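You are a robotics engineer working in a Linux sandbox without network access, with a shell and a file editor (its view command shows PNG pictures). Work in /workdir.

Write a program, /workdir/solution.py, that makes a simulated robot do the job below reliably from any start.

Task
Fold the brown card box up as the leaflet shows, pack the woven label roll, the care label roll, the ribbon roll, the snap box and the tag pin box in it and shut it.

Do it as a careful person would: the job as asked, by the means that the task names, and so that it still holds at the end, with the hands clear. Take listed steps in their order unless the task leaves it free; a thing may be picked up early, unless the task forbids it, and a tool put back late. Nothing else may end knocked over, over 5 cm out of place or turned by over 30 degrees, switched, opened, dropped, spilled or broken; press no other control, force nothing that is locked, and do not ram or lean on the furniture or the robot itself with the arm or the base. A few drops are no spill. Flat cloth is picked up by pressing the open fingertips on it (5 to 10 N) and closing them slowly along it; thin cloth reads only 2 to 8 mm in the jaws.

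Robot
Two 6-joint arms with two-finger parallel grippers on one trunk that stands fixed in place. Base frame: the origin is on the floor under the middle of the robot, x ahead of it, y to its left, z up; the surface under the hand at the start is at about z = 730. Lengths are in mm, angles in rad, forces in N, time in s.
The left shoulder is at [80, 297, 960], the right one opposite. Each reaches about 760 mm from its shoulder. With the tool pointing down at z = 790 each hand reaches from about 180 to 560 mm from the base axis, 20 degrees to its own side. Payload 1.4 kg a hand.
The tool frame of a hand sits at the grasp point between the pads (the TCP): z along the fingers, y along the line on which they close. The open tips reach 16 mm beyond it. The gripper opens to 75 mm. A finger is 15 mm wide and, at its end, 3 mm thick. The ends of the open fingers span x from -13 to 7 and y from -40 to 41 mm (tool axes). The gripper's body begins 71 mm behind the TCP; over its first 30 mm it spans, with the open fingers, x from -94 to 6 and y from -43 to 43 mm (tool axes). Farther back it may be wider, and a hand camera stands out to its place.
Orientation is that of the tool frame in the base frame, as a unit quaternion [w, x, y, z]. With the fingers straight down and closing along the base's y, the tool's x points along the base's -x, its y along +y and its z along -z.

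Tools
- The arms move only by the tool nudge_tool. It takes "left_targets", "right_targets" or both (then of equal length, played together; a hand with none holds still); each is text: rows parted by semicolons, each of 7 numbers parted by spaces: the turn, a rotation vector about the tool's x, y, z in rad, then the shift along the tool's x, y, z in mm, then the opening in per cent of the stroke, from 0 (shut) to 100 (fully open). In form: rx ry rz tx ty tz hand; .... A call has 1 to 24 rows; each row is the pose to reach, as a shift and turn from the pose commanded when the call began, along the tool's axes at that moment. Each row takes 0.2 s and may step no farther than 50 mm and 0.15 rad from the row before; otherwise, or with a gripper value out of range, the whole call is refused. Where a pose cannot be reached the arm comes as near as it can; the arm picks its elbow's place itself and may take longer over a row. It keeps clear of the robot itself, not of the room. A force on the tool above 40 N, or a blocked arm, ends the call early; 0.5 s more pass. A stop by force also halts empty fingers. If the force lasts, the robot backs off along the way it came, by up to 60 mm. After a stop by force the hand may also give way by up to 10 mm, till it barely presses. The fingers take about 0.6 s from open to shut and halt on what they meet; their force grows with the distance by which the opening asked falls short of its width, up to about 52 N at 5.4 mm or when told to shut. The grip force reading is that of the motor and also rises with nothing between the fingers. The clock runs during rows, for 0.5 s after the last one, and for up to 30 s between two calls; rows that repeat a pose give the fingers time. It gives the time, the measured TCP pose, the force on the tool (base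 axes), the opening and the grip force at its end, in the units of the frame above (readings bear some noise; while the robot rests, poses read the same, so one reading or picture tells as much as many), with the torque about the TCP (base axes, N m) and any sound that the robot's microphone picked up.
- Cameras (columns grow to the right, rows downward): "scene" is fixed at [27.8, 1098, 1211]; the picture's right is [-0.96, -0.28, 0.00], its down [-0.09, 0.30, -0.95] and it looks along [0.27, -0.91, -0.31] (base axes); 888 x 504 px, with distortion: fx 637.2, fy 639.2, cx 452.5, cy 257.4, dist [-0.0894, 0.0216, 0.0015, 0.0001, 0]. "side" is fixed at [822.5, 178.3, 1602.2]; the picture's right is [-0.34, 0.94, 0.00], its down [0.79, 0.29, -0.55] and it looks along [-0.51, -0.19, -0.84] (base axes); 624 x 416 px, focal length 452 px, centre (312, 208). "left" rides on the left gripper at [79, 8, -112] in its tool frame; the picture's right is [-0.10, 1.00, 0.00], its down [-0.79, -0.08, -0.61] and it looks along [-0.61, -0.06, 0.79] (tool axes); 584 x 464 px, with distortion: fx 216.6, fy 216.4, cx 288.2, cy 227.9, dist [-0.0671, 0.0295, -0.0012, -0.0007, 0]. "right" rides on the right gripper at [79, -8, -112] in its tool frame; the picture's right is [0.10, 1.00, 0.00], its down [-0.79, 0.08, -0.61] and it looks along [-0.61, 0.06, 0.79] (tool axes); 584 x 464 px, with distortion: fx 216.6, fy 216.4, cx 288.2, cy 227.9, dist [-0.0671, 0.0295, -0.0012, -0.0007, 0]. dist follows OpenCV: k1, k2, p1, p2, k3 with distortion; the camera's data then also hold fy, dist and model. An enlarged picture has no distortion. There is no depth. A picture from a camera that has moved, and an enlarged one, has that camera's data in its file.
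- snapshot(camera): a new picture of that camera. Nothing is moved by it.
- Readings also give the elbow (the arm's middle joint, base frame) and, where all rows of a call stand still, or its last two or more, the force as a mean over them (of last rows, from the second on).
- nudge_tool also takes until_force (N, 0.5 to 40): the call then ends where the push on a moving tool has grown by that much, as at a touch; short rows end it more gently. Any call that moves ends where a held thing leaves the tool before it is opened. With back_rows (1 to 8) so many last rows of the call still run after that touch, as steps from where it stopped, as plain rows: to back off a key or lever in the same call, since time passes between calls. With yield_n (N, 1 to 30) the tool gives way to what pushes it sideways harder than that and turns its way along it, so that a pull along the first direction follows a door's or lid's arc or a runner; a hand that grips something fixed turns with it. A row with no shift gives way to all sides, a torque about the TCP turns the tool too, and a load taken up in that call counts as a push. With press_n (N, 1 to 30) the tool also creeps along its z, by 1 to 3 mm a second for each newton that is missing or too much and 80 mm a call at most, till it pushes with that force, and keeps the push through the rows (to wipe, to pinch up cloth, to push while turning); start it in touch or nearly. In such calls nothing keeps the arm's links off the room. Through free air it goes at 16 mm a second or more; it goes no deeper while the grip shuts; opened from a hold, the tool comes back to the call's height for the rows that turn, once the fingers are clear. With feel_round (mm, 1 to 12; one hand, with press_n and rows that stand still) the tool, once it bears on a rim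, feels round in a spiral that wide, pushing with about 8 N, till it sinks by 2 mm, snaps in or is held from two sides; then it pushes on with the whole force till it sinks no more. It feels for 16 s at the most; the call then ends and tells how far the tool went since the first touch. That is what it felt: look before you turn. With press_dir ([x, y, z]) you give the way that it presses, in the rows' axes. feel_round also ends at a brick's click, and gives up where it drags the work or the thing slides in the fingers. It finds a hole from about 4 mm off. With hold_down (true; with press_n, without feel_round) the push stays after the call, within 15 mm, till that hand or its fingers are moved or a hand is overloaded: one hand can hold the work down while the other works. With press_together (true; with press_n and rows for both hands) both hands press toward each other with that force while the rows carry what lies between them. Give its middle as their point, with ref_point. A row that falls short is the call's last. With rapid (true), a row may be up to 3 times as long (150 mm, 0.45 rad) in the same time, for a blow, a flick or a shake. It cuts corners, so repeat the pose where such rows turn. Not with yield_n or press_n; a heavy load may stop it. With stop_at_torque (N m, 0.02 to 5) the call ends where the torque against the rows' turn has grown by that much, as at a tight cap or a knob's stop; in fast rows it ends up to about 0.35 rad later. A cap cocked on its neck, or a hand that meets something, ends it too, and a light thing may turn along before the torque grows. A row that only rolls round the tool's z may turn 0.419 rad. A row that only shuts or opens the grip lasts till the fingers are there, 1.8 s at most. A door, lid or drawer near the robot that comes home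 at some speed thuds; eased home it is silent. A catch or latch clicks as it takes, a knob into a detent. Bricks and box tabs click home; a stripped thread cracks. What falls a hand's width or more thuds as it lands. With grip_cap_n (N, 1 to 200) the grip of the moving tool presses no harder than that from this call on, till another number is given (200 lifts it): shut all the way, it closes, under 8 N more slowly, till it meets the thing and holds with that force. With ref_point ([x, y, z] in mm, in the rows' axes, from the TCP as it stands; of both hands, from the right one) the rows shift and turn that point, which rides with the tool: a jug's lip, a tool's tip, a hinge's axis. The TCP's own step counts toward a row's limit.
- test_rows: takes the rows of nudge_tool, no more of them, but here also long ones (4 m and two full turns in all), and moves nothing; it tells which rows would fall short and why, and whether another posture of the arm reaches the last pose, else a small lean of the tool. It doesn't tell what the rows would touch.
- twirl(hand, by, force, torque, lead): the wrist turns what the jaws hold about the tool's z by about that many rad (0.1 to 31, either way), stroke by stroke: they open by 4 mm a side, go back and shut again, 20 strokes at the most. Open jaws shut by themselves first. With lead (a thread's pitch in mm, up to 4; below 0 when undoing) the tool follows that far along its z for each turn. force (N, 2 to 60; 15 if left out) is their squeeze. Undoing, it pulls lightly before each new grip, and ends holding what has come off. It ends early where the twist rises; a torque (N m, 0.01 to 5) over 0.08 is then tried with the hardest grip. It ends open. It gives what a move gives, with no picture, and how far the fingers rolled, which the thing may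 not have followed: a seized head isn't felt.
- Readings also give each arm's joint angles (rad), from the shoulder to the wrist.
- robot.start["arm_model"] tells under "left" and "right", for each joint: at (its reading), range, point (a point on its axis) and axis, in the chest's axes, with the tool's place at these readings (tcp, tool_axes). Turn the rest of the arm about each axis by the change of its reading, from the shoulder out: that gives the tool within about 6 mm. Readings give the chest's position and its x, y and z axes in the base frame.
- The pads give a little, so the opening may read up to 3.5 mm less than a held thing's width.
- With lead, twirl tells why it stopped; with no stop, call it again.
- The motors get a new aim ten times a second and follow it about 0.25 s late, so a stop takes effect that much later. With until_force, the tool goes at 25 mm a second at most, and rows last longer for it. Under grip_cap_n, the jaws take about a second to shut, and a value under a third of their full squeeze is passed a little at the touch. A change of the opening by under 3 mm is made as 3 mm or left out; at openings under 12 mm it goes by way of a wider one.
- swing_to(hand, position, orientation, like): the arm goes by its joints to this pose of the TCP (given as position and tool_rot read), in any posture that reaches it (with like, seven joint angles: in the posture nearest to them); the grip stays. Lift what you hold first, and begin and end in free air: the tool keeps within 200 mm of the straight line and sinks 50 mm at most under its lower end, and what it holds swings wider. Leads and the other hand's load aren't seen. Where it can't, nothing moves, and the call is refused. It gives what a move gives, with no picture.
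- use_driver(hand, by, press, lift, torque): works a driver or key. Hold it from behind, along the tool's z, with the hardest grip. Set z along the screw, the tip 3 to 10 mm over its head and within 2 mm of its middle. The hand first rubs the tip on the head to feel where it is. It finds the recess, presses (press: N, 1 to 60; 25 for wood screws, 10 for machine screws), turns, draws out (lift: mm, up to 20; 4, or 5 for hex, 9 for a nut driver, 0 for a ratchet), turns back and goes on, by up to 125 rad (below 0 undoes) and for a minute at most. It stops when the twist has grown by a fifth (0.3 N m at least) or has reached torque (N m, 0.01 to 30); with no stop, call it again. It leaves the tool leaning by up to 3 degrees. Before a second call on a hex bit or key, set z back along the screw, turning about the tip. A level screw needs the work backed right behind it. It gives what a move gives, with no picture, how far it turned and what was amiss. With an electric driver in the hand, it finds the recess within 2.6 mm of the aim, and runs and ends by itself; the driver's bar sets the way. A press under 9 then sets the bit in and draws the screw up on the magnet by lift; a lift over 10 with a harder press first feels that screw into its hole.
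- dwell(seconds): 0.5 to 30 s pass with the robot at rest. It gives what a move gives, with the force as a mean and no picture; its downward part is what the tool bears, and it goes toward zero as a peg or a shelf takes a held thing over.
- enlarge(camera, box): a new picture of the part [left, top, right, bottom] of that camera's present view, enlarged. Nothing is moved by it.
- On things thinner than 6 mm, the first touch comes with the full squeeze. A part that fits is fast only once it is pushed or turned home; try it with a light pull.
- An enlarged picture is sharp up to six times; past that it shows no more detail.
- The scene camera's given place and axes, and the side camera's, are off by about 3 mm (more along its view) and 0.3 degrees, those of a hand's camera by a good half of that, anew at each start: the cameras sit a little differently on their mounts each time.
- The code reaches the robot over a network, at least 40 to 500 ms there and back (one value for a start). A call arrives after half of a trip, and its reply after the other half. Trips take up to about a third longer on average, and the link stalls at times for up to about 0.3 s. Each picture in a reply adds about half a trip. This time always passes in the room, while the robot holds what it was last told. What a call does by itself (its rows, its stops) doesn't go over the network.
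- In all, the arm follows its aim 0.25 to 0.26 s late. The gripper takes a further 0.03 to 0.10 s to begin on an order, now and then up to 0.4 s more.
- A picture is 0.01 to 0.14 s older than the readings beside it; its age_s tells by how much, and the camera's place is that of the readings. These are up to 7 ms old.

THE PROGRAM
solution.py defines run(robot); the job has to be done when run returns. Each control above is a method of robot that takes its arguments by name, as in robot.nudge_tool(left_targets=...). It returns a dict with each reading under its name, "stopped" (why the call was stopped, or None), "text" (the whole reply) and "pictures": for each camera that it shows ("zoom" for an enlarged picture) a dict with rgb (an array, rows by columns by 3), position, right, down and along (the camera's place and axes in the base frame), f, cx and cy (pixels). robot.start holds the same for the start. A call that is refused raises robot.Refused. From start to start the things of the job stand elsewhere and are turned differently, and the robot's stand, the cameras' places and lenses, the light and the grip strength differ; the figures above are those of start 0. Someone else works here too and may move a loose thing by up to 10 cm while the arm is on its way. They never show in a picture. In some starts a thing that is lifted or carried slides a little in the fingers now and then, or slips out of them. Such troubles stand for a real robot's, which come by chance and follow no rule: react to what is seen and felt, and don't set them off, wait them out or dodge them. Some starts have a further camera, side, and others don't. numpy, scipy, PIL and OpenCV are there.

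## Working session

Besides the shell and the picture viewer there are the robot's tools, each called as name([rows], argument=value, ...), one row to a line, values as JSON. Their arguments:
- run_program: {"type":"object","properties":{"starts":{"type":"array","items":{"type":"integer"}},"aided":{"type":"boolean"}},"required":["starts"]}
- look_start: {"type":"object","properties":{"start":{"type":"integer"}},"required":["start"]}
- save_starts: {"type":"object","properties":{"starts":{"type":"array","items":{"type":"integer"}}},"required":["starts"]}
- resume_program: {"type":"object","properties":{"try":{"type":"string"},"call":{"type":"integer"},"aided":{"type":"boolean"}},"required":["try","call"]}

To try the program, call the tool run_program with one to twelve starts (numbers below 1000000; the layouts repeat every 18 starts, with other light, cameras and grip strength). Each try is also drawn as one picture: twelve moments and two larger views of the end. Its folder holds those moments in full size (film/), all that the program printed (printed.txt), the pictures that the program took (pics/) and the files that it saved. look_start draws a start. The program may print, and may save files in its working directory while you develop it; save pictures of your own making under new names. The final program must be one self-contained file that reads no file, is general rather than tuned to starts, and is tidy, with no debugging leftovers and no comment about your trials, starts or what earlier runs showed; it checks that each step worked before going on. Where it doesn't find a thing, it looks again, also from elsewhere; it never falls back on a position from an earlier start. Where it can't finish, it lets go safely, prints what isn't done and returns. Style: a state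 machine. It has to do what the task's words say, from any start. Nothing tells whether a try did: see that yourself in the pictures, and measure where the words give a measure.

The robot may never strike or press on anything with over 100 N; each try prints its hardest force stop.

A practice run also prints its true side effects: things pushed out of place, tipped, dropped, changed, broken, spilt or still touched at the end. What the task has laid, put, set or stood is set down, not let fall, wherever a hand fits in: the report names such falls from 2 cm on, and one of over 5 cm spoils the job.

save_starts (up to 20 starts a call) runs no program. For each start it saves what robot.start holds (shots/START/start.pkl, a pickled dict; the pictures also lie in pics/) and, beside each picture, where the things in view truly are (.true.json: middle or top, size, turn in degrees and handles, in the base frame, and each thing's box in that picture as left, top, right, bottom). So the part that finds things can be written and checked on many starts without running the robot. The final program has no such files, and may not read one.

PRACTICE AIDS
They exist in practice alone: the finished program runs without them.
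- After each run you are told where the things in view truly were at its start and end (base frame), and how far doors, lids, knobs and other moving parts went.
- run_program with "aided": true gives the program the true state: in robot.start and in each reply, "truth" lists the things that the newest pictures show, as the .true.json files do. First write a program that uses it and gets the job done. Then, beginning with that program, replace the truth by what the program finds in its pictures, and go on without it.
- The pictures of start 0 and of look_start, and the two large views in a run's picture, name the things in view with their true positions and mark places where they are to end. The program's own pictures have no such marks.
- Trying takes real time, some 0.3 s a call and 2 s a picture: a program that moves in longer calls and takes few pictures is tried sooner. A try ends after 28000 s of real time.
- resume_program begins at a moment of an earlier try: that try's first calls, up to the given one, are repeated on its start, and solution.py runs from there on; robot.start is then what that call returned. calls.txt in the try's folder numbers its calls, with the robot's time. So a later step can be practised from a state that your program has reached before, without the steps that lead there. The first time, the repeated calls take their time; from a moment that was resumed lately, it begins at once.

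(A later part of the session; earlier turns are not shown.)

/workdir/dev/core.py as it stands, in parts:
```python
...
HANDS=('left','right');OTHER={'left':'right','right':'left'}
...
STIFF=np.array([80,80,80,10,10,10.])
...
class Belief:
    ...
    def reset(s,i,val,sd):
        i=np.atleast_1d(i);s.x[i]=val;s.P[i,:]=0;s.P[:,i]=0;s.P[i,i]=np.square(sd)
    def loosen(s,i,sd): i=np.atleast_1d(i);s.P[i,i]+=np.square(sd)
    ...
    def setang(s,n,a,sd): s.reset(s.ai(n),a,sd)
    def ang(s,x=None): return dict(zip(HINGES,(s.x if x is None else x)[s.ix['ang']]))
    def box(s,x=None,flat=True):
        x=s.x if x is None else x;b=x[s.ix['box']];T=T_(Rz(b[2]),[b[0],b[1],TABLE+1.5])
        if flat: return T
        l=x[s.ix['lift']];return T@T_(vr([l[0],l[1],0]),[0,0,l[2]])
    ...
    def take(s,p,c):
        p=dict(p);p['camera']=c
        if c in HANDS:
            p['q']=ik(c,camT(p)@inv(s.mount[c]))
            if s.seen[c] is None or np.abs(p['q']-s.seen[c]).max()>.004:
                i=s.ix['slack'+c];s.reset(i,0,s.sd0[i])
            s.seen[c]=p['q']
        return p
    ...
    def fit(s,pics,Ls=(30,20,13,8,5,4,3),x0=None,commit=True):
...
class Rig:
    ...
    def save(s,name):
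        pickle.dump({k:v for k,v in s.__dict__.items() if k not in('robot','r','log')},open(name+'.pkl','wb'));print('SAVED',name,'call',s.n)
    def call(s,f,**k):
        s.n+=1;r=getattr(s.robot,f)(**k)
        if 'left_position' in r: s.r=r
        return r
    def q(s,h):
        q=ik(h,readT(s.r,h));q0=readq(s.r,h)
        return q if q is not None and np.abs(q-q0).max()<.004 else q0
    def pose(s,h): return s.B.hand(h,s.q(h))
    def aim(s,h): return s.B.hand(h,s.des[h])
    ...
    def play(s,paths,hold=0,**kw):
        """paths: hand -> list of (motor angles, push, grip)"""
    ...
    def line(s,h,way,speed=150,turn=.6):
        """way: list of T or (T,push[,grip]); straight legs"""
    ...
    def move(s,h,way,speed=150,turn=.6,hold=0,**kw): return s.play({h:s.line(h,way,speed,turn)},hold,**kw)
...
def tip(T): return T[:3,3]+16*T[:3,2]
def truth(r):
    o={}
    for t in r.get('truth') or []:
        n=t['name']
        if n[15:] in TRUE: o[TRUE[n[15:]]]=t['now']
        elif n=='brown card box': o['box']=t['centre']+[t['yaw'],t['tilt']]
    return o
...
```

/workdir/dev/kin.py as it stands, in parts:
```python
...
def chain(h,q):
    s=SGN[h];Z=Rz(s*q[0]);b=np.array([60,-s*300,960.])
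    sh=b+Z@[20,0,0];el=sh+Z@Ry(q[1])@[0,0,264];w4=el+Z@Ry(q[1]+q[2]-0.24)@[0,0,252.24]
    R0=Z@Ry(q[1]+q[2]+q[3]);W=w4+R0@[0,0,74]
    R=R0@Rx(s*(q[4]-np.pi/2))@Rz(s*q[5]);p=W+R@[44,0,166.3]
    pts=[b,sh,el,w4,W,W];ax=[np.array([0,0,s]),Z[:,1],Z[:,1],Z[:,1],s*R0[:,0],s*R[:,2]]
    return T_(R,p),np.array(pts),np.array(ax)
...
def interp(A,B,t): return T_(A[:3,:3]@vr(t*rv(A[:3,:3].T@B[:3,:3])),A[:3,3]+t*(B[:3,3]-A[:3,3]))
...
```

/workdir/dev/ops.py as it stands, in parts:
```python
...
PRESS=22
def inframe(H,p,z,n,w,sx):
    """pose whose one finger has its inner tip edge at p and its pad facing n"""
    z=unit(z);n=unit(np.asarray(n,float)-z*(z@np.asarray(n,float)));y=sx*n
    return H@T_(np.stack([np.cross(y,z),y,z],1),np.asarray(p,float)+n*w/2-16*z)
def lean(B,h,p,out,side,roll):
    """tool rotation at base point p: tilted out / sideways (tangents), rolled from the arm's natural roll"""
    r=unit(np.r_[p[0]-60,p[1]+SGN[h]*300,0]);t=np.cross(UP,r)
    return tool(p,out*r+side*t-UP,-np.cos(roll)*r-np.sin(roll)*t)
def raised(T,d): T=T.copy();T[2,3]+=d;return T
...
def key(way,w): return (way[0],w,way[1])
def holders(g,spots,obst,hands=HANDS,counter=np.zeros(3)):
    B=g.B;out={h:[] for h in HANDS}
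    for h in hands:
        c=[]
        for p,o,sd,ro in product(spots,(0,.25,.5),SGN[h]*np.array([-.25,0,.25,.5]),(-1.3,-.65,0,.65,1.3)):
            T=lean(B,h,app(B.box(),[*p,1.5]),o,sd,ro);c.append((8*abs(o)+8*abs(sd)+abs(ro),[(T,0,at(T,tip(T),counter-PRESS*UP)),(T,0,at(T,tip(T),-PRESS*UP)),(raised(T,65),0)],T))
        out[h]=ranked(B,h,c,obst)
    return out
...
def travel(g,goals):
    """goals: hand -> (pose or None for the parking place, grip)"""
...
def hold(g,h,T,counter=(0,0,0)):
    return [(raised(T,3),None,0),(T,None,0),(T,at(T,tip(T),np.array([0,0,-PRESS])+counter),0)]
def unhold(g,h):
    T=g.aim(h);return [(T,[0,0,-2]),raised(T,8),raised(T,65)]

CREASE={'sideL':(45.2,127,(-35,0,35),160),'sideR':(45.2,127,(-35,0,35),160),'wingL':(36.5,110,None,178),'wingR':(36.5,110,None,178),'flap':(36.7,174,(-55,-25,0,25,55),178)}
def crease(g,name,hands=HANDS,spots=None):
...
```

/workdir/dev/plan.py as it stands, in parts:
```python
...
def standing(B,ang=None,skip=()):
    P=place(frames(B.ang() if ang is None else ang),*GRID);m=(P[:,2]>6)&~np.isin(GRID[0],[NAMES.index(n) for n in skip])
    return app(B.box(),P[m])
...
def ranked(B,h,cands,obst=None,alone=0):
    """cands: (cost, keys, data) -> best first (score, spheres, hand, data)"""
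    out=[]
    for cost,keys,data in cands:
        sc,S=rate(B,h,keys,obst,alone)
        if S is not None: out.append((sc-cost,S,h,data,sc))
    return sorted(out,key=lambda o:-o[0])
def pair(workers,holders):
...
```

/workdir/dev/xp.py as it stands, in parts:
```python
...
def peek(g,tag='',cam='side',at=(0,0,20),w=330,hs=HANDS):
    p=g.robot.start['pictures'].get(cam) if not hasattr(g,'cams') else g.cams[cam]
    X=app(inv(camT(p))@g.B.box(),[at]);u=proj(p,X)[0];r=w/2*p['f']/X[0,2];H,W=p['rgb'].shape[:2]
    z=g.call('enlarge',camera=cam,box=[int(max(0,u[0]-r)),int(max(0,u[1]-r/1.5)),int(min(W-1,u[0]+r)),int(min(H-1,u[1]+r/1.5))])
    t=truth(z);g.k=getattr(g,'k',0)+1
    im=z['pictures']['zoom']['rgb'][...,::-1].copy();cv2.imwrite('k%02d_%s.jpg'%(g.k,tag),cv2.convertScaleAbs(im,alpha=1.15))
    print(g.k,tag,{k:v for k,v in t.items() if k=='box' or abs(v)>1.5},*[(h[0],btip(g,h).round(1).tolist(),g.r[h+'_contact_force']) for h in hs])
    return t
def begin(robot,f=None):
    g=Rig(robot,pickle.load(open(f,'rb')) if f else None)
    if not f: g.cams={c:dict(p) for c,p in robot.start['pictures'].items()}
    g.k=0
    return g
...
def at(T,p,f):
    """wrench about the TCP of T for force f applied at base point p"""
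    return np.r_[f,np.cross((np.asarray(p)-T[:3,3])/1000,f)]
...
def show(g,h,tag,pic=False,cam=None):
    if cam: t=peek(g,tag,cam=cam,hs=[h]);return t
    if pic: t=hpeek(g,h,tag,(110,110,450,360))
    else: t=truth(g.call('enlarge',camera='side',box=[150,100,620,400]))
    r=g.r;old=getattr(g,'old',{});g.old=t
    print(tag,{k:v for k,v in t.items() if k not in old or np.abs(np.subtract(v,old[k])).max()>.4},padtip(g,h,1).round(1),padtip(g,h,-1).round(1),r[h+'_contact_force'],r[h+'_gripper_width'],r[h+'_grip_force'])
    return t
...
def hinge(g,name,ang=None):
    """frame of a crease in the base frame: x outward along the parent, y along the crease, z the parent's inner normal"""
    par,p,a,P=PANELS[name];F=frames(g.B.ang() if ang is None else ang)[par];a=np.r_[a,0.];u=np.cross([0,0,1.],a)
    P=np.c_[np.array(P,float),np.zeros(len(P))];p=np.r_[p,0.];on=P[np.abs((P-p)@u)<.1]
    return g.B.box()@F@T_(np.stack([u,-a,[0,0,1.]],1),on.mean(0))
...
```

```bash
cd /workdir; head -32 runs/030_start4/printed.txt
```

```text
sideL left (35, -0.15, -1) score 6 25 gap 43 [38. 48.  2.] [ 0.2  0.2 -1. ]
pinch {'box': [381.0, 28.0, 731.0, 177.0, 0], 'sideL': 0.1, 'earFL': 0.0, 'front': 0.0, 'earBL': 0.1, 'top': -0.0, 'inner': -0.0, 'back': 0.0, 'wingL': 0.0, 'sideR': -0.0} [-137.4  -38.    -4. ] [-70.9 -38.1  -0.1] [3.3, 1.5, 20.6] 66.6 13.8
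pivot {'box': [380.0, 28.0, 731.0, 178.0, 0], 'sideL': 9.1} [-119.8  -40.4   12.5] [-78.3 -39.2   0.6] [2.1, -0.5, 15.0] 43.2 0.0
creased {'box': [379.0, 28.0, 732.0, 178.0, 0]} [-159.   -33.9   17.5] [-84.3 -35.2  24.1] [-5.7, 0.4, 0.4] 75.0 0.1
pushed {'box': [379.0, 28.0, 731.0, 178.0, 0], 'sideL': 87.0, 'earBR': 0.4, 'lid': -0.0} [-96.9 -34.5  39. ] [-22.5 -35.4  48.1] [8.3, -0.6, 1.3] 75.0 0.2
140 {'sideL': 136.1, 'earFL': -3.1} [-69.3 -34.9  27.2] [  5.1 -36.1  36.6] [4.8, 0.6, 5.2] 75.0 0.0
a150 139 {'sideL': 137.7, 'earFL': -6.2} [-68.8 -34.7  26.5] [  5.7 -36.   35.1] [2.9, 0.6, 8.0] 75.0 0.2
a160 142 {'sideL': 138.7, 'earFL': -8.8} [-70.8 -34.   22.8] [  3.8 -34.6  30.3] [3.4, 1.4, 8.8] 75.0 0.1
a170 142 {} [-74.7 -32.7  19.3] [  0.  -33.   25.2] [1.7, 1.4, 10.4] 75.0 0.0
a180 144 {'sideL': 137.6, 'earFL': -7.9} [-80.4 -31.4  14. ] [ -5.5 -31.4  18.2] [1.3, 2.1, 11.6] 75.0 0.1
a190 149 {'sideL': 137.2, 'earFL': -6.9, 'earBL': -6.8} [-83.1 -31.3  10.4] [ -8.2 -31.2  13.8] [0.6, 2.5, 14.7] 75.0 0.0
rest {'box': [379.0, 29.0, 731.0, 179.0, 0], 'sideL': 80.6, 'earFL': -1.1, 'earBL': -1.2, 'lid': -0.3} [-108.1  -38.    88.1] [-33.6 -39.2  96.4] [-0.3, -1.0, -1.4] 75.0 0.1
SAVED s1 call 42
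sideR right (35, -0.15, 1) score 16 24 gap 20 [-38. -48.   2.] [ 0.1 -0.6 -0.8]
pinch {'box': [377.0, 29.0, 731.0, 179.0, 0], 'wingR': 0.0, 'earFR': -0.0} [76.4 38.9 -1.3] [148.6  38.3  -3.9] [-8.7, 0.6, 19.1] 72.3 11.0
pivot {'box': [378.0, 29.0, 731.0, 179.0, 0], 'sideR': 33.2} [74.  39.6 -0.6] [139.   39.6  19.8] [-6.1, 1.6, 20.1] 68.1 10.0
creased {'sideR': 11.3} [76.6 36.3 24.5] [151.1  35.1  16. ] [2.7, 3.1, -1.0] 75.0 0.1
pushed {'box': [378.0, 28.0, 731.0, 179.0, 0], 'sideR': 101.4, 'earFL': -1.1, 'inner': -0.0} [18.8 42.2 46. ] [93.2 40.7 36.7] [-6.2, -4.5, 1.1] 75.0 0.1
140 {'sideR': 137.8, 'earBR': -6.4, 'earFR': -6.4} [-1.7 42.4 33. ] [72.8 41.3 24.8] [-5.9, -1.9, 7.0] 75.0 0.3
a150 140 {'box': [379.0, 28.0, 731.0, 179.0, 0], 'sideR': 140.8, 'earBR': -12.5, 'earFR': -12.6} [-2.9 42.4 31. ] [71.6 41.1 23.2] [-5.5, -2.5, 9.1] 75.0 0.0
a160 143 {'sideR': 143.9, 'earBR': -20.2, 'earFR': -20.3} [-3.9 42.1 28.5] [70.8 41.2 21.6] [-6.2, -3.8, 12.9] 75.0 0.4
a170 147 {'sideR': 146.5, 'earBR': -27.3, 'earFR': -27.4} [-4.7 42.2 26.4] [70.  41.1 19.9] [-4.5, -2.3, 14.2] 75.0 0.1
a180 151 {'sideR': 150.8, 'earBR': -41.6, 'earFR': -41.6} [-5.  41.8 23.6] [69.7 40.8 17.5] [-3.0, -2.5, 18.9] 75.0 0.2
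a190 163 {'earBR': -76.2, 'sideR': 160.3, 'earFR': -76.2} [-7.6 41.4 17.6] [67.2 40.6 11.1] [-0.8, -0.3, 17.8] 75.0 0.1
rest {'sideR': 90.4, 'earBR': -37.3, 'earFR': -37.3} [30.8 36.8 96.6] [105.2  35.4  87.5] [-0.6, -0.2, -1.9] 75.0 0.1
SAVED sides call 69
wingL right (np.float64(-30.0), 0, 1) score 14 25 gap 40 [ 42. 125.   2.] [ 0.1 -0.2 -1. ]
pinch {'box': [380.0, 27.0, 732.0, 179.0, 0], 'wingL': 0.2, 'lid': 0.1, 'earBL': -1.1, 'flap': 0.5, 'wingR': 0.0} [-63.7 205.4  -4.3] [-117.   205.6   -7.8] [4.9, -0.5, 19.9] 53.4 13.8
pivot {'box': [380.0, 26.0, 732.0, 179.0, 0], 'wingL': 8.2} [-73.3 206.2  -2. ] [-88.5 206.1   1.5] [1.1, -0.9, 14.2] 15.6 0.0
creased {} [-69.  202.7  22.1] [-143.6  202.3   14.6] [-3.2, -1.4, 0.6] 75.0 0.1
pushed {'box': [381.0, 25.0, 732.0, 178.0, 0], 'wingL': 71.2, 'sideR': 90.0} [-20.6 201.6  37.9] [-95.1 201.9  29.2] [7.6, -0.5, 0.0] 75.0 0.1
140 {'wingL': 85.7} [-10.6 200.1  25. ] [-85.3 201.3  18.4] [7.4, -1.1, 1.9] 75.0 0.2
```

View /workdir/runs/030_start4/film.png

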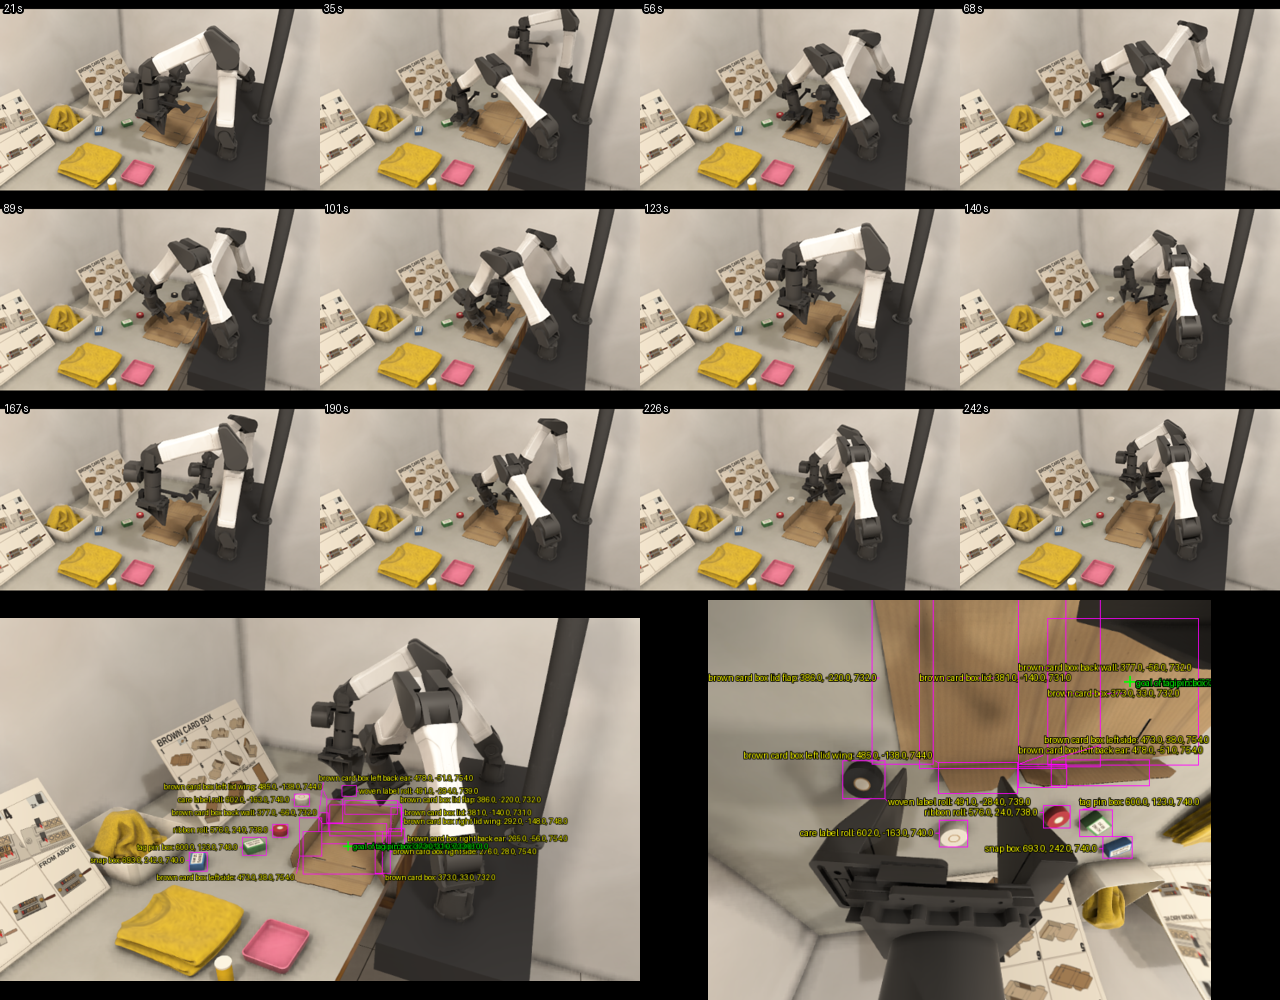

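```bash
cd /workdir
cat > /tmp/p.py <<'E'
s=open('/workdir/dev/ops.py').read()
s=s.replace("CREASE={","""def look(g,hs,moved=3,tag='look'):
    B=g.B;B.loosen(B.ix['box'],[moved,moved,moved/150]);i=B.ix['lift'];B.reset(i,0,B.sd0[i])
    for h in hs: g.move(h,[g.aim(h)])
    R=[g.call('snapshot',camera=h) for h in hs];q=B.fit([B.take(r['pictures'][h],h) for r,h in zip(R,hs)],Ls=(20,13,8,5,4,3))
    t=truth(R[-1]);b=B.x[B.ix['box']];a=B.ang()
    if 'box' in t: print(tag,'%.2f %d'%q[:2],'box err',(b[:2]-t['box'][:2]).round(1),round((np.degrees(b[2])-t['box'][3]+180)%360-180,1),{k:round(a[k]-v) for k,v in t.items() if k!='box' and abs(a[k]-v)>3})
CREASE={""")
open('/workdir/dev/ops.py','w').write(s)
E
python3 /tmp/p.py; cat > solution.py <<'E'
import sys;sys.path.insert(0,'/workdir/dev')
from ops import *
def test(g,name,h,c,cap,shove,ts,d=22.8):
    L=CREASE[name][0]
    def anchor(t,w,f=0,gr=0,z=1.5,sh=0):
        s,lat,sx=c;t=np.radians(t);z+=6*abs(lat);T=inframe(H,[-d,s,z],[np.sin(t),lat,-np.cos(t)],[1,0,0],w,sx)
        return (T,at(T,app(H,[-d+sh*w,s+6*np.sign(lat),0]),H[:3,:3]@[-shove*(gr==0)*(f>0),0,-f]),gr)
    H=hinge(g,name);travel(g,{h:(anchor(-2.3,75,z=55)[0],100),OTHER[h]:(None,0)});look(g,[h]);H=hinge(g,name)
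    g.move(h,[anchor(-2.3,75,gr=100,z=10)],speed=80)
    g.move(h,[anchor(-2.3,75,gr=100)]+[anchor(-2.3,75,PRESS,100,sh=.4)]*2,speed=40);show(g,h,name+' down')
    g.move(h,[anchor(-2.3,d+L,PRESS,sh=.25)]*5,speed=40,grip_cap_n=cap);show(g,h,'pinch')
    w=g.r[h+'_gripper_width'];d=w-L
    for t in ts:
        f=anchor(t,w-t/4,PRESS);g.move(h,[f],turn=.3);show(g,h,'t%d'%t)
    g.move(h,[(f[0],f[1],100),(f[0],f[1]/2,100),anchor(t,75,5,100),anchor(t,75,0,100,z=10),anchor(t,75,0,100,z=60)],turn=.3,speed=80);sync2(g,show(g,h,'rest'))
def sync2(g,t):
    for k,v in t.items():
        if k!='box': g.B.setang(k,v,1)
def run(robot):
    g=begin(robot,'/workdir/runs/011_start4/s0.pkl')
    test(g,'sideL','left',(35,-.15,-1),15,3.5,(2,5,8,11,11,11,11))
    test(g,'wingL','right',(-13,0,1),15,3.5,(2,5,8,11,11,11),26)
    test(g,'flap','right',(0,0,-1),20,4,(2,5,8,11,11,11),26)
E
python3 dev/dry.py 4
```

```text
dry ok
```

resume_program(try="011_start4", call=15, aided=true)

```text
start 4: the program ran to its end; ended at 100 s after 68 calls; force stops 0; side effects: none; picture: runs/031_start4/film.png
truly, at the start (base frame, mm): brown card box middle [379.0, 28.0, 731.0], turned 177.0 degrees; woven label roll middle [491.0, -284.0, 739.0], turned 12.0 degrees; brown card box inside top [379.0, 26.0, 733.0], turned 177.0 degrees; care label roll middle [602.0, -163.0, 740.0], turned -83.0 degrees; ribbon roll middle [576.0, 24.0, 738.0], turned -171.0 degrees; snap box middle [693.0, 242.0, 740.0], turned 122.0 degrees; tag pin box middle [600.0, 123.0, 740.0], turned -125.0 degrees; brown card box wall top middle [384.0, 143.0, 731.0], turned to -0.0 degrees (shut 90.0, open 0.0); brown card box inner wall middle [386.0, 168.0, 731.0], turned to 0.0 degrees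 (shut 90.0, open 0.0); brown card box front wall middle [383.0, 117.0, 731.0], turned to -0.0 degrees (shut 90.0, open 0.0); brown card box right front ear middle [264.0, 125.0, 731.0], turned to -0.0 degrees (shut 90.0, open 0.0); brown card box left front ear middle [502.0, 114.0, 731.0], turned to -0.0 degrees (shut 90.0, open 0.0); brown card box right side middle [260.0, 33.0, 731.0], turned to 0.0 degrees (shut 90.0, open 0.0); brown card box left side middle [498.0, 22.0, 731.0], turned to 0.0 degrees (shut 90.0, open 0.0); brown card box back wall middle [375.0, -62.0, 731.0], turned to -0.0 degrees (shut 90.0, open 0.0); brown card box right back ear middle [256.0, -56.0, 731.0], turned to 0.0 degrees (shut 90.0, open 0.0)
truly, at the end (base frame, mm): brown card box middle [382.0, 44.0, 732.0], turned 177.0 degrees; woven label roll middle [491.0, -284.0, 739.0], turned 12.0 degrees; brown card box inside top [382.0, 42.0, 733.0], turned 177.0 degrees; care label roll middle [602.0, -163.0, 740.0], turned -83.0 degrees; ribbon roll middle [576.0, 24.0, 738.0], turned -171.0 degrees; snap box middle [693.0, 242.0, 740.0], turned 122.0 degrees; tag pin box middle [600.0, 123.0, 740.0], turned -125.0 degrees; brown card box lid flap middle [368.0, -208.0, 733.0], turned to 5.4 degrees (shut 90.0, open 0.0); brown card box lid middle [372.0, -129.0, 732.0], turned to -0.0 degrees (shut 90.0, open 0.0); brown card box left lid wing middle [481.0, -138.0, 734.0], turned to 7.5 degrees (shut 90.0, open 0.0); brown card box right lid wing middle [264.0, -126.0, 732.0], turned to 0.4 degrees (shut 90.0, open 0.0); brown card box back wall middle [377.0, -45.0, 732.0], turned to 0.0 degrees (shut 90.0, open 0.0); brown card box left back ear middle [496.0, -51.0,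 734.0], turned to 0.1 degrees (shut 90.0, open 0.0); brown card box right back ear middle [258.0, -38.0, 732.0], turned to 0.2 degrees (shut 90.0, open 0.0); small square tray middle [370.0, 410.0, 741.0], turned -90.0 degrees; spare label bundle middle [335.0, 522.0, 742.0], turned -84.0 degrees
truly, parts that move: brown card box wall top turns from 90 (shut) to 0 (open) degrees: -0 at the start, -0 to -0 on the way, -0 at the end; brown card box inner wall turns from 90 (shut) to 0 (open) degrees: 0 at the start, 0 to 0 on the way, -0 at the end; brown card box front wall turns from 90 (shut) to 0 (open) degrees: -0 at the start, -0 to -0 on the way, 0 at the end; brown card box right front ear turns from 90 (shut) to 0 (open) degrees: -0 at the start, -0 to -0 on the way, -0 at the end; brown card box left front ear turns from 90 (shut) to 0 (open) degrees: -0 at the start, -0 to -0 on the way, 0 at the end; brown card box right side turns from 90 (shut) to 0 (open) degrees: 0 at the start, 0 to 0.1 on the way, 0.1 at the end; brown card box left side turns from 90 (shut) to 0 (open) degrees: 0 at the start, 0 to 21.7 on the way, 6.8 at the end; brown card box back wall turns from 90 (shut) to 0 (open) degrees: -0 at the start, -0.1 to -0 on the way, 0 at the end
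.9} [-135.9  -40.3    3.9] [-67.7 -40.5  -1.3] [5.4, 0.5, 21.9] 68.4 10.1
t8 {'sideL': 17.5} [-134.6  -40.3    7.9] [-67.4 -40.4  -1.3] [3.9, 0.6, 22.7] 67.8 14.4
t11 {'sideL': 21.6} [-133.3  -40.5   10.6] [-66.9 -40.6  -1.3] [4.8, -0.3, 20.4] 67.5 12.3
t11 {} [-133.3  -40.5   10.7] [-67.2 -40.7  -1.3] [5.8, 0.1, 21.4] 67.2 11.4
t11 {} [-133.2  -40.5   10.7] [-67.1 -40.6  -1.4] [4.6, -0.1, 20.5] 67.2 11.1
t11 {} [-133.2  -40.6   10.7] [-67.1 -40.6  -1.4] [5.3, 0.0, 22.0] 67.2 11.7
rest {'box': [381.0, 27.0, 732.0, 177.0, 0], 'sideL': 6.8} [-152.1  -39.    75.9] [-78.8 -36.7  60.3] [-0.2, -0.3, -1.5] 75.0 0.2
look 1.00 102 box err [-3.5 -1.2] -0.1 {}
wingL down {'lid': 0.0, 'flap': -0.0, 'wingR': -0.0, 'earBR': 0.1} [-64.6 184.7  -3.2] [-139.2  184.8   -6.6] [-2.1, -1.1, 21.8] 74.7 0.1
pinch {'box': [382.0, 27.0, 732.0, 177.0, 0], 'wingL': 0.6} [-63.3 185.   -3.8] [-123.6  185.    -7.2] [5.3, -0.2, 18.6] 60.3 13.3
t2 {'wingL': 7.2} [-63.2 185.2  -3.9] [-123.5  185.1   -3.4] [5.9, -0.6, 18.3] 60.3 12.5
t5 {'wingL': 12.7} [-62.6 185.4  -4.1] [-122.5  185.4   -0.2] [5.9, -0.3, 18.4] 60.0 10.6
t8 {'wingL': 17.4} [-62.2 185.3  -4. ] [-121.6  185.1    2.8] [6.0, 0.1, 17.9] 59.7 9.2
t11 {'wingL': 23.0} [-62.  185.2  -3.7] [-119.9  185.     6.2] [6.5, 0.6, 18.7] 58.8 13.0
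t11 {} [-62.  185.2  -3.7] [-119.9  185.     6.2] [5.8, 0.3, 18.4] 58.8 13.3
t11 {} [-62.  185.3  -3.8] [-119.9  185.     6.3] [5.9, 1.1, 19.3] 58.8 12.6
rest {'wingL': 7.5} [-71.4 187.2  60.8] [-144.6  186.8   76.1] [-0.7, -0.6, -2.1] 74.7 0.2
look 0.96 125 box err [-2.1 -3.8] -0.1 {}
flap down {} [ -0.  283.6  -4. ] [  0.2 208.9  -1.7] [-0.6, 3.6, 21.0] 74.7 0.0
pinch {'box': [381.0, 24.0, 732.0, 177.0, 0]} [  1.1 269.4  -4.1] [  1.1 207.9  -1.8] [-0.5, -5.6, 21.1] 61.5 19.0
t2 {'flap': 6.9} [  1.2 269.3   0.2] [  1.3 208.1  -1.5] [-0.8, -4.2, 20.6] 61.2 17.1
t5 {'flap': 13.0} [  0.9 268.4   3.3] [  1.  207.7  -1.7] [-0.9, -5.2, 19.0] 60.9 16.2
t8 {'flap': 17.4} [  1.2 266.8   6.4] [  1.3 210.   -1.3] [-1.2, -5.5, 20.5] 57.3 16.1
t11 {'box': [382.0, 27.0, 732.0, 177.0, 0], 'flap': 5.4} [  1.2 260.8   8.1] [  1.  218.   -0.9] [-1.0, -1.4, 15.3] 43.8 0.2
t11 {'box': [383.0, 25.0, 732.0, 177.0, 0], 'sideR': 0.1} [  0.8 231.2   0.7] [  0.6 221.2  -1. ] [0.2, -0.9, 17.2] 10.2 0.1
t11 {'box': [383.0, 24.0, 732.0, 177.0, 0]} [  0.5 222.7  -1. ] [  0.5 222.7  -1. ] [-0.5, 0.4, 15.6] 0.0 30.2
rest {'box': [382.0, 44.0, 732.0, 177.0, 0]} [ -1.9 284.1  74.8] [ -2.1 210.5  60.5] [-1.1, -0.1, -1.7] 75.0 0.1
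```

```bash
cd /workdir
cat > /tmp/p.py <<'E'
s=open('/workdir/dev/ops.py').read()
a=s.index("CREASE={")
s=s[:a]+'''def follow(g,h,steps,extra=None,tol=3,most=14,tries=3,speed=40,tag=''):
    """steps: lists of (pose, contact point, force, grip). After each list the force is corrected by the lag of the contact point."""
    extra=np.zeros(3) if extra is None else extra
    for n,step in enumerate(steps):
        for i in range(tries if n==len(steps)-1 else 2):
            def force(f): f=f+extra;hz=np.hypot(*f[:2]);return np.r_[f[:2]*min(1,most/max(hz,1e-6)),np.clip(f[2],-24,10)]
            g.move(h,[(T,at(T,p,force(f)),gr) for T,p,f,gr in (step if i==0 else step[-1:])],speed=speed)
            T,p,f,gr=step[-1];e=p-app(g.pose(h)@inv(T),p);q=g.q(h);_,P,A=chain(h,q);J=np.cross(A,p-P).T
            extra=force(f)-f+.8*np.linalg.solve(J/STIFF@J.T/1000,np.clip(e,-18,18));show(g,h,'%s%d.%d e%s F%s'%(tag,n,i,e.round(),force(f).round(1)))
            if np.linalg.norm(e)<(tol if n==len(steps)-1 else 9): break
    return e,extra
def approach(g,h,T,grip,k=None,Tk=None,up=55):
    travel(g,{h:(raised(T,up),grip),OTHER[h]:(None if k is None else raised(Tk,65),0)})
CREASE={'sideL':(45.2,127,(-35,0,35),132),'sideR':(45.2,127,(-35,0,35),132),'wingL':(36.5,110,None,165),'wingR':(36.5,110,None,165),'flap':(36.7,174,(-55,-25,0,25,55),165)}
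def crease(g,name,hands=HANDS,spots=None):
    B=g.B;H=hinge(g,name);L,length,along,final=CREASE[name];lift=2*length/L;d=min(26,68-L);r=L-10
    if along is None: along=[np.sign(H[:3,1]@B.box()[:3,1])*s for s in(-2,13,28)]
    pinch=lift/.7*1.8;shove=pinch*.25;pivot=8 if name=='flap' else 12
    def anchor(c,t,w,f=0,gr=0,z=1.5,sh=0):
        s,lat,sx=c;t=np.radians(t);z+=6*abs(lat);T=inframe(H,[-d,s,z],[np.sin(t),lat,-np.cos(t)],[1,0,0],w,sx)
        F=H[:3,:3]@[-shove*(gr==0)*(f>0),0,-f]
        return (T,at(T,app(H,[-d+sh*w,s+6*np.sign(lat),0]),F),gr)
    def spot(c,x,z,f=0,fz=0):
        s,lat,sx=c;return inframe(H,[x,s,z+6*abs(lat)],[-.12,lat,-1],[-1,0,0],75,-sx),app(H,[x,s,z]),H[:3,:3]@[-f,0,fz],100
    def loaded(T,p,f,gr): return (T,at(T,p,f),gr)
    push=lambda *a:loaded(*spot(*a))
    def arc(c,a):
        a=np.radians(a);co,si=np.cos(a),np.sin(a)
        if a<np.pi/2: return spot(c,L*co+1.5*si,min(L*si-8,r),lift*(1.15-.2*si),.36*lift*co)
        return spot(c,r*co+1.5*si,r*si-1.5*co,lift*.95*si,lift*1.1*co)
    obst=standing(B);work=[]
    for h in hands:
        work+=ranked(B,h,[(110*c[1]**2+abs(c[0])/20,[key(anchor(c,-2,75,PRESS,sh=.2),75),key(anchor(c,12,62,PRESS),62),key(push(c,L,0,lift),75),key(loaded(*arc(c,100)),75),key(loaded(*arc(c,final)),75),(push(c,10,85)[0],75)],c) for c in product(along,(-.45,-.3,-.15,0,.15,.3,.45),(1,-1))],obst,2)
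    work.sort(key=lambda o:-o[0])
    if spots is None: spots=[app(inv(B.box())@H,[-x,y,0])[:2] for x in(95,135) for y in(-48,48)] if name!='flap' else [(x,y) for x in(-55,0,55) for y in (130,160)]
    sc,w,o,gap=pair(work,holders(g,spots,obst,[OTHER[h] for h in hands],H[:3,0]*lift*.5));h,c,k,Th=w[2],w[3],o[2],o[3]
    print(name,h,c,'score %.0f %.0f gap %.0f'%(w[4],o[4],gap),app(inv(B.box()),tip(Th)).round(),Th[:3,2].round(2))
    approach(g,h,anchor(c,-2.3,75)[0],100);look(g,[h]);H=hinge(g,name)
    g.move(h,[anchor(c,-2.3,75,gr=100,z=10)],speed=80)
    g.move(h,[anchor(c,-2.3,75,gr=100)]+[anchor(c,-2.3,75,PRESS,100,sh=.4)]*2+[anchor(c,-2.3,d+L,PRESS,sh=.25)]*5,speed=40,grip_cap_n=pinch)
    w=g.r[h+'_gripper_width'];d=float(np.clip(w-L,15,38))
    way=[anchor(c,t,d+L-t/5,PRESS) for t in np.linspace(-2.3,pivot,7)[1:]];f=way[-1]
    g.move(h,way+[f],turn=.3,speed=60);show(g,h,'pivot')
    g.move(h,[(f[0],f[1],100),(f[0],f[1]/2,100),anchor(c,pivot,75,5,100),anchor(c,pivot,75,0,100,z=10),push(c,L+10,16)],turn=.3,speed=60)
    travel(g,{k:(raised(Th,65),0)})
    g.play({h:g.line(h,[push(c,L+8,6),push(c,L+8,0,0,-1)],speed=50),k:g.line(k,hold(g,k,Th),speed=80)},hold=1)
    way=[push(c,L,0,lift*1.1)]+[loaded(*arc(c,a)) for a in range(15,76,5)]
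    g.play({h:g.line(h,way,speed=30),k:g.line(k,[hold(g,k,Th,H[:3,0]*lift*.5)[-1]])});show(g,h,'pushed')
    marks=[75,95,115,final] if final<140 else [75,95,120,145,final]
    follow(g,h,[[arc(c,a) for a in np.linspace(a0,a1,4)[1:]] for a0,a1 in zip(marks,marks[1:])])
    if final>140: g.move(h,[push(c,-r,5,0,-2.2*lift)],hold=4)
    else: g.move(h,[(g.aim(h),g.push[h])],hold=4)
    show(g,h,'held')
    g.move(h,[push(c,-r*.6,r),push(c,0,L+8),push(c,10,L+14),push(c,10,85)],speed=80);g.move(k,unhold(g,k))
    B.setang(name,.6*(final-12),6);show(g,h,'rest')

def fingerhull(depth):
    return np.array([[x,y*(2+.14*dd),-dd] for dd in (0,depth) for x in (6,-6-.85*dd) for y in (1,-1)])
def ear(g,name,hands=HANDS,final=140):
    B=g.B;H=hinge(g,name);r=38 if 'F' in name else 33
    def spot(R,a,f=0,gap=0):
        a=np.radians(a);d=H[:3,:3]@[np.cos(a),0,np.sin(a)];n=H[:3,:3]@[-np.sin(a),0,np.cos(a)]
        p=H[:3,3]+r*d-n*((fingerhull(20)@R.T@n).max()+1.5+gap);T=T_(R,p-16*R[:,2])
        return T,p,n*f,0
    def P(*a,**k): T,p,f,gr=spot(*a,**k);return (T,at(T,p,f),gr)
    obst=standing(B,skip=[name]);work=[];mid=app(H,[25,0,25])
    for h in hands:
        c=[]
        for o,sd,ro in product((0,.25,.5),(-.3,0,.3),(-1.6,-1.1,-.55,0,.55,1.1,1.6)):
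            R=lean(B,h,mid,o,sd,ro)[:3,:3];slope=max(0,-(R[:,0]@H[:3,2]),R[:,0]@H[:3,0])
            c.append((10*o+10*abs(sd)+8*slope,[(P(R,0,gap=10)[0],0),(P(R,70)[0],0),key(P(R,final,2.5),0),(raised(P(R,0,gap=10)[0],55),0)],R))
        work+=ranked(B,h,c,obst)
    work.sort(key=lambda o:-o[0]);sx=1 if name[-1]=='R' else -1;sy=-1 if 'F' in name else 1
    sc,w,o,gap=pair(work,holders(g,[(-sx*x,-sy*y) for x in(0,40) for y in(0,35)],standing(B),[OTHER[h] for h in hands]));h,R,k,Th=w[2],w[3],o[2],o[3]
    print(name,h,R[:,0].round(2),R[:,2].round(2),'score %.0f %.0f gap %.0f'%(w[4],o[4],gap),app(inv(B.box()),tip(Th)).round(),Th[:3,2].round(2))
    approach(g,h,P(R,0,gap=10)[0],0,k,Th);look(g,[h]);H=hinge(g,name)
    g.play({h:g.line(h,[P(R,0,gap=10)],speed=80),k:g.line(k,hold(g,k,Th),speed=80)})
    follow(g,h,[[spot(R,a,2) for a in np.linspace(a0,a1,n)] for a0,a1,n in ((0,100,10),(110,final,4))],tol=5,speed=50,most=6)
    T=P(R,60)[0];g.move(h,[P(R,115,1),P(R,90),T,raised(T,55)],speed=80);g.move(k,unhold(g,k))
    B.setang(name,.6*(final-12),8);show(g,h,'rest')

def front(g,hands=HANDS):
    B=g.B;H=hinge(g,'front');R=95.5
    def spot(c,x,z,f=0,fz=0,w=0,t=-8):
        s,lat,sx=c;t=np.radians(t)
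        return inframe(H,[x,s,z+6*abs(lat)],[np.sin(t),lat,-np.cos(t)],[1,0,0],w,sx),app(H,[x,s,z]),H[:3,:3]@[-f,0,fz],w/.75
    def loaded(T,p,f,gr): return (T,at(T,p,f),gr)
    push=lambda *a,**k:loaded(*spot(*a,**k))
    def rise(c,a):
        f=np.interp(a,[0,20,45,90],[8,8,5.5,4.5]);fz=np.interp(a,[0,8,20,35],[0,1.5,1,0]);dz=np.interp(a,[15,50],[0,10]);a=np.radians(a)
        return spot(c,R*np.cos(a)+2,R*np.sin(a)-dz,f,fz)
    def over(c,b,w=0):
        t=np.interp(b,[90,180],[-8,0]);b=np.radians(b);return spot(c,-2+37*np.cos(b)+3*np.sin(b),48+37*np.sin(b),8*np.sin(b),9*np.cos(b),w,t)
    obst=standing(B);work=[]
    for h in hands:
        work+=ranked(B,h,[(110*c[1]**2+abs(c[0])/20,[key(push(c,R,0,8),0),key(loaded(*over(c,100)),0),key(push(c,-36,20,2,-18,38,0),38)],c) for c in product((-20,0,20),(-.3,-.15,0,.15,.3),(1,-1))],obst)
    work.sort(key=lambda o:-o[0])
    sc,w,o,gap=pair(work,holders(g,[(x,y) for x in(-40,0,40) for y in(15,40)],obst,[OTHER[h] for h in hands],H[:3,0]*4));h,c,k,Th=w[2],w[3],o[2],o[3]
    print('front',h,c,'score %.0f %.0f gap %.0f'%(w[4],o[4],gap),app(inv(B.box()),tip(Th)).round(),Th[:3,2].round(2))
    approach(g,h,push(c,R+10,0)[0],0,k,Th);look(g,[h]);H=hinge(g,'front')
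    g.play({h:g.line(h,[push(c,R+10,8),push(c,R+10,0,0,-2)],speed=60),k:g.line(k,hold(g,k,Th),speed=80)},hold=1)
    g.play({h:g.line(h,[push(c,R+2,0,4,-2),push(c,R+2,0,8,-1)],speed=30),k:g.line(k,[hold(g,k,Th,H[:3,0]*4)[-1]])},hold=1);show(g,h,'touch')
    for a0,a1 in((0,9),(9,18),(18,36),(36,60),(60,84)):
        g.move(h,[loaded(*rise(c,a)) for a in np.arange(a0+3,a1+1,3)],speed=30);t=show(g,h,'rise%d'%a1)
    if t['front']<30: return
    e,ex=follow(g,h,[[over(c,b) for b in bs] for bs in((95,105,115),(125,135,145))],tries=2,tol=6,tag='over')
    e,ex=follow(g,h,[[over(c,145,w) for w in(15,30,45)]+[over(c,b,45) for b in(160,170,180)]],ex,tries=2,tol=6,tag='flat')
    e,ex=follow(g,h,[[spot(c,-37,38,1,-12,40,0)],[spot(c,-34,28,1,-13,37,0),spot(c,-32,18,1,-14,35,0)]],ex*[0,0,1],tol=5,most=5,tag='down')
    g.move(h,[push(c,-32+x,16,2,-12,35-x,0) for x in(6,12,18,24)]+[(push(c,-8,15,2,-8,10,0)[:2])+(0,)]*4,grip_cap_n=200);show(g,h,'shut')
    g.move(h,[push(c,-18,15,0,0,30,0)]*3+[push(c,-18,90,0,0,30,0)],speed=80);g.move(k,unhold(g,k));show(g,h,'rest')
'''
open('/workdir/dev/ops.py','w').write(s)
E
python3 /tmp/p.py; cat > solution.py <<'E'
import sys;sys.path.insert(0,'/workdir/dev')
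from ops import *
def run(robot):
    g=begin(robot,'/workdir/runs/011_start4/s0.pkl')
    crease(g,'sideL');crease(g,'sideR');g.save('sides')
    for e in ('earFL','earFR','earBL','earBR'): ear(g,e)
    g.save('ears');peek(g,'ears')
    front(g);g.save('front');peek(g,'front')
E
time python3 dev/dry.py 4
```

```text
sideL left (35, -0.3, 1) score 25 20 gap 28 [38. 48.  2.] [ 0.3  0.  -0.9]
sideR left (-35, 0.15, -1) score 19 23 gap 25 [-39.  48.   2.] [-0.1  0.5 -0.9]
earFL left [-0.4 -0.9  0. ] [ 0.  0. -1.] score 25 25 gap 31 [40. 35.  2.] [ 0.  0. -1.]
earFR left [-0.6 -0.8  0.3] [-0.2 -0.2 -1. ] score 25 25 gap 33 [-0. 35.  2.] [ 0.2  0.2 -1. ]
earBL right [-0.5  0.9  0. ] [ 0.  0. -1.] score 25 25 gap 35 [40.  0.  2.] [ 0.3  0.  -0.9]
earBR right [-0.2 -0.9 -0.3] [-0.   0.4 -0.9] score 25 23 gap 29 [-40.   0.   2.] [-0.3 -0.3 -0.9]
front left (0, 0, 1) score 25 18 gap 38 [40. 40.  2.] [-0.   0.3 -0.9]
dry ok
real	0m8.801s
user	0m8.737s
sys	0m0.141s
```

resume_program(try="011_start4", call=15, aided=true)

```text
start 4: the program ran to its end; ended at 252 s after 150 calls; force stops 0; side effects: trims box is still touched; picture: runs/032_start4/film.png
truly, at the start (base frame, mm): brown card box middle [379.0, 28.0, 731.0], turned 177.0 degrees; woven label roll middle [491.0, -284.0, 739.0], turned 12.0 degrees; brown card box inside top [379.0, 26.0, 733.0], turned 177.0 degrees; care label roll middle [602.0, -163.0, 740.0], turned -83.0 degrees; ribbon roll middle [576.0, 24.0, 738.0], turned -171.0 degrees; snap box middle [693.0, 242.0, 740.0], turned 122.0 degrees; tag pin box middle [600.0, 123.0, 740.0], turned -125.0 degrees; brown card box wall top middle [384.0, 143.0, 731.0], turned to -0.0 degrees (shut 90.0, open 0.0); brown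 card box inner wall middle [386.0, 168.0, 731.0], turned to 0.0 degrees (shut 90.0, open 0.0); brown card box front wall middle [383.0, 117.0, 731.0], turned to -0.0 degrees (shut 90.0, open 0.0); brown card box right front ear middle [264.0, 125.0, 731.0], turned to -0.0 degrees (shut 90.0, open 0.0); brown card box left front ear middle [502.0, 114.0, 731.0], turned to -0.0 degrees (shut 90.0, open 0.0); brown card box right side middle [260.0, 33.0, 731.0], turned to 0.0 degrees (shut 90.0, open 0.0); brown card box left side middle [498.0, 22.0, 731.0], turned to 0.0 degrees (shut 90.0, open 0.0); brown card box back wall middle [375.0, -62.0, 731.0], turned to -0.0 degrees (shut 90.0, open 0.0); brown card box right back ear middle [256.0, -56.0, 731.0], turned to 0.0 degrees (shut 90.0, open 0.0)
truly, at the end (base frame, mm): brown card box middle [378.0, 29.0, 731.0], turned 178.0 degrees; woven label roll middle [491.0, -284.0, 739.0], turned 12.0 degrees; brown card box inside top [378.0, 27.0, 733.0], turned 178.0 degrees; care label roll middle [602.0, -163.0, 740.0], turned -83.0 degrees; ribbon roll middle [576.0, 24.0, 738.0], turned -171.0 degrees; snap box middle [693.0, 242.0, 740.0], turned 122.0 degrees; tag pin box middle [600.0, 123.0, 740.0], turned -125.0 degrees; brown card box back wall middle [375.0, -61.0, 731.0], turned to 0.1 degrees (shut 90.0, open 0.0); brown card box right back ear middle [256.0, -55.0, 732.0], turned to 0.2 degrees (shut 90.0, open 0.0); brown card box right side middle [259.0, 33.0, 732.0], turned to 0.1 degrees (shut 90.0, open 0.0); brown card box front wall middle [382.0, 118.0, 732.0], turned to 0.0 degrees (shut 90.0, open 0.0); brown card box wall top middle [383.0, 144.0, 732.0], turned to -0.1 degrees (shut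 90.0, open 0.0); brown card box inner wall middle [384.0, 169.0, 732.0], turned to 0.0 degrees (shut 90.0, open 0.0); brown card box lid middle [372.0, -145.0, 732.0], turned to -0.1 degrees (shut 90.0, open 0.0); brown card box right lid wing middle [263.0, -143.0, 732.0], turned to 0.0 degrees (shut 90.0, open 0.0); brown card box left front ear middle [501.0, 116.0, 732.0], turned to 0.0 degrees (shut 90.0, open 0.0)
truly, parts that move: brown card box wall top turns from 90 (shut) to 0 (open) degrees: -0 at the start, -0.1 to 7.6 on the way, -0.1 at the end; brown card box inner wall turns from 90 (shut) to 0 (open) degrees: 0 at the start, 0 to 6.6 on the way, 0 at the end; brown card box front wall turns from 90 (shut) to 0 (open) degrees: -0 at the start, -0 to 11.1 on the way, 0 at the end; brown card box right front ear turns from 90 (shut) to 0 (open) degrees: -0 at the start, -0 to 0.1 on the way, 0 at the end; brown card box left front ear turns from 90 (shut) to 0 (open) degrees: -0 at the start, -0 to -0 on the way, 0 at the end; brown card box right side turns from 90 (shut) to 0 (open) degrees: 0 at the start, 0 to 0.2 on the way, 0.1 at the end; brown card box left side turns from 90 (shut) to 0 (open) degrees: 0 at the start, 0 to 0.2 on the way, 0.1 at the end; brown card box back wall turns from 90 (shut) to 0 (open) degrees: -0 at the start, -0 to 0.2 on the way, 0.1 at the end
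 53.9  36.8] [-3.1, -2.4, 0.8] 0.0 40.3
0.1 e[ 2. -8.  1.] F[ 0.5 -0.5  0.2] {} [-68.9  57.6  31. ] [-68.9  57.6  31. ] [-4.0, -2.3, 0.6] 0.0 39.5
1.0 e[-10.   4.   0.] F[ 0.6 -0.7  0.1] {} [-89.8  44.2  29. ] [-89.8  44.2  29. ] [-4.1, -2.3, 1.3] 0.0 39.8
1.1 e[-4.  3.  1.] F[ 0.1 -0.3  0.4] {} [-84.3  44.   28. ] [-84.3  44.   28. ] [-4.0, -2.9, 0.1] 0.0 40.1
1.2 e[-2.  3.  2.] F[-0.2 -0.   0.8] {} [-82.1  43.5  27.8] [-82.1  43.5  27.8] [-2.2, -1.8, 0.6] 0.0 40.0
rest {'lid': -0.1} [-83.3  92.5  83.5] [-83.3  92.5  83.5] [0.0, 0.2, -2.1] 0.0 40.4
earBR right [-0.2 -0.9 -0.3] [-0.   0.4 -0.9] score 25 22 gap 29 [-40.  -0.   2.] [-0.3 -0.3 -0.9]
look 0.38 38 box err [-2.1  0.6] -0.7 {'sideL': 73, 'earFL': 77, 'sideR': 72, 'earBL': 77}
0.0 e[ -5. -11.  -4.] F[-0.4  0.8 -0.3] {'earFL': 0.0, 'top': -0.0, 'wingR': 0.0} [65.4 60.4 36.6] [65.4 60.4 36.6] [-2.1, -1.8, 0.7] 0.0 40.3
0.1 e[-1. -7. -3.] F[-0.2  0.1 -0.9] {} [69.8 64.8 35.6] [69.8 64.8 35.6] [-1.1, -2.2, 0.3] 0.0 39.8
1.0 e[13.  9.  5.] F[-0.3 -0.1 -0.6] {} [91.8 50.9 24.4] [91.8 50.9 24.4] [-2.1, -1.9, 0.3] 0.0 40.1
1.1 e[4. 2. 3.] F[ 0.  -0.3  0.6] {} [83.8 44.  26.5] [83.8 44.  26.5] [-1.4, -1.6, 0.8] 0.0 40.0
1.2 e[2. 1. 3.] F[ 0.1 -0.6  1.9] {'inner': -0.0} [81.3 42.1 27. ] [81.3 42.1 27. ] [-2.0, -2.1, 0.0] 0.0 39.6
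rest {'wingR': 0.0, 'lid': -0.1} [83.3 97.  83.7] [83.3 97.  83.7] [0.5, 0.5, -1.6] 0.0 40.3
SAVED ears call 147
1 ears {'box': [378.0, 29.0, 731.0, 178.0, 0]} ('l', [-47.7, 2.3, 73.2], [-0.6, 0.4, -0.7]) ('r', [83.3, 97.0, 83.7], [0.5, 0.5, -1.6])
front left (0, 0, 1) score 25 18 gap 37 [40. 40.  2.] [-0.   0.3 -0.9]
look 0.43 62 box err [-0.4 -0.8] -0.2 {'sideR': 72, 'earBR': 77, 'earFR': 77, 'earFL': 77}
touch {'inner': 0.0, 'earFR': 0.0} [  -0.5 -159.2    0.5] [  -0.5 -159.2    0.5] [-3.6, 8.5, 4.4] 0.0 0.0
rise9 {'inner': 3.0, 'top': 3.6, 'front': 5.9} [  -1.1 -157.5   16.5] [  -1.1 -157.5   16.5] [0.4, 6.2, -2.1] 0.0 0.0
rise18 {'inner': 6.6, 'top': 7.6, 'front': 11.1} [  -0.9 -154.1   30.6] [  -0.9 -154.1   30.6] [-0.9, 4.7, -1.9] 0.0 0.1
rise36 {'top': -0.1, 'inner': 0.0, 'front': 0.0} [  -5.3 -115.7   55.5] [  -5.3 -115.7   55.5] [-0.6, 0.3, -2.4] 0.0 0.1
rise60 {'wingR': 0.0} [ -3.8 -89.9  77. ] [ -3.8 -89.9  77. ] [-0.4, 0.2, -1.9] 0.0 0.1
rise84 {} [ -6.2 -54.3  90.4] [ -6.2 -54.3  90.4] [-3.4, 2.3, 0.4] 0.0 0.1
SAVED front call 164
2 front {'box': [378.0, 29.0, 731.0, 178.0, 0]} ('l', [-6.2, -54.3, 90.4], [-3.4, 2.3, 0.4]) ('r', [47.5, 40.2, -1.6], [-1.1, -2.7, 21.9])
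```

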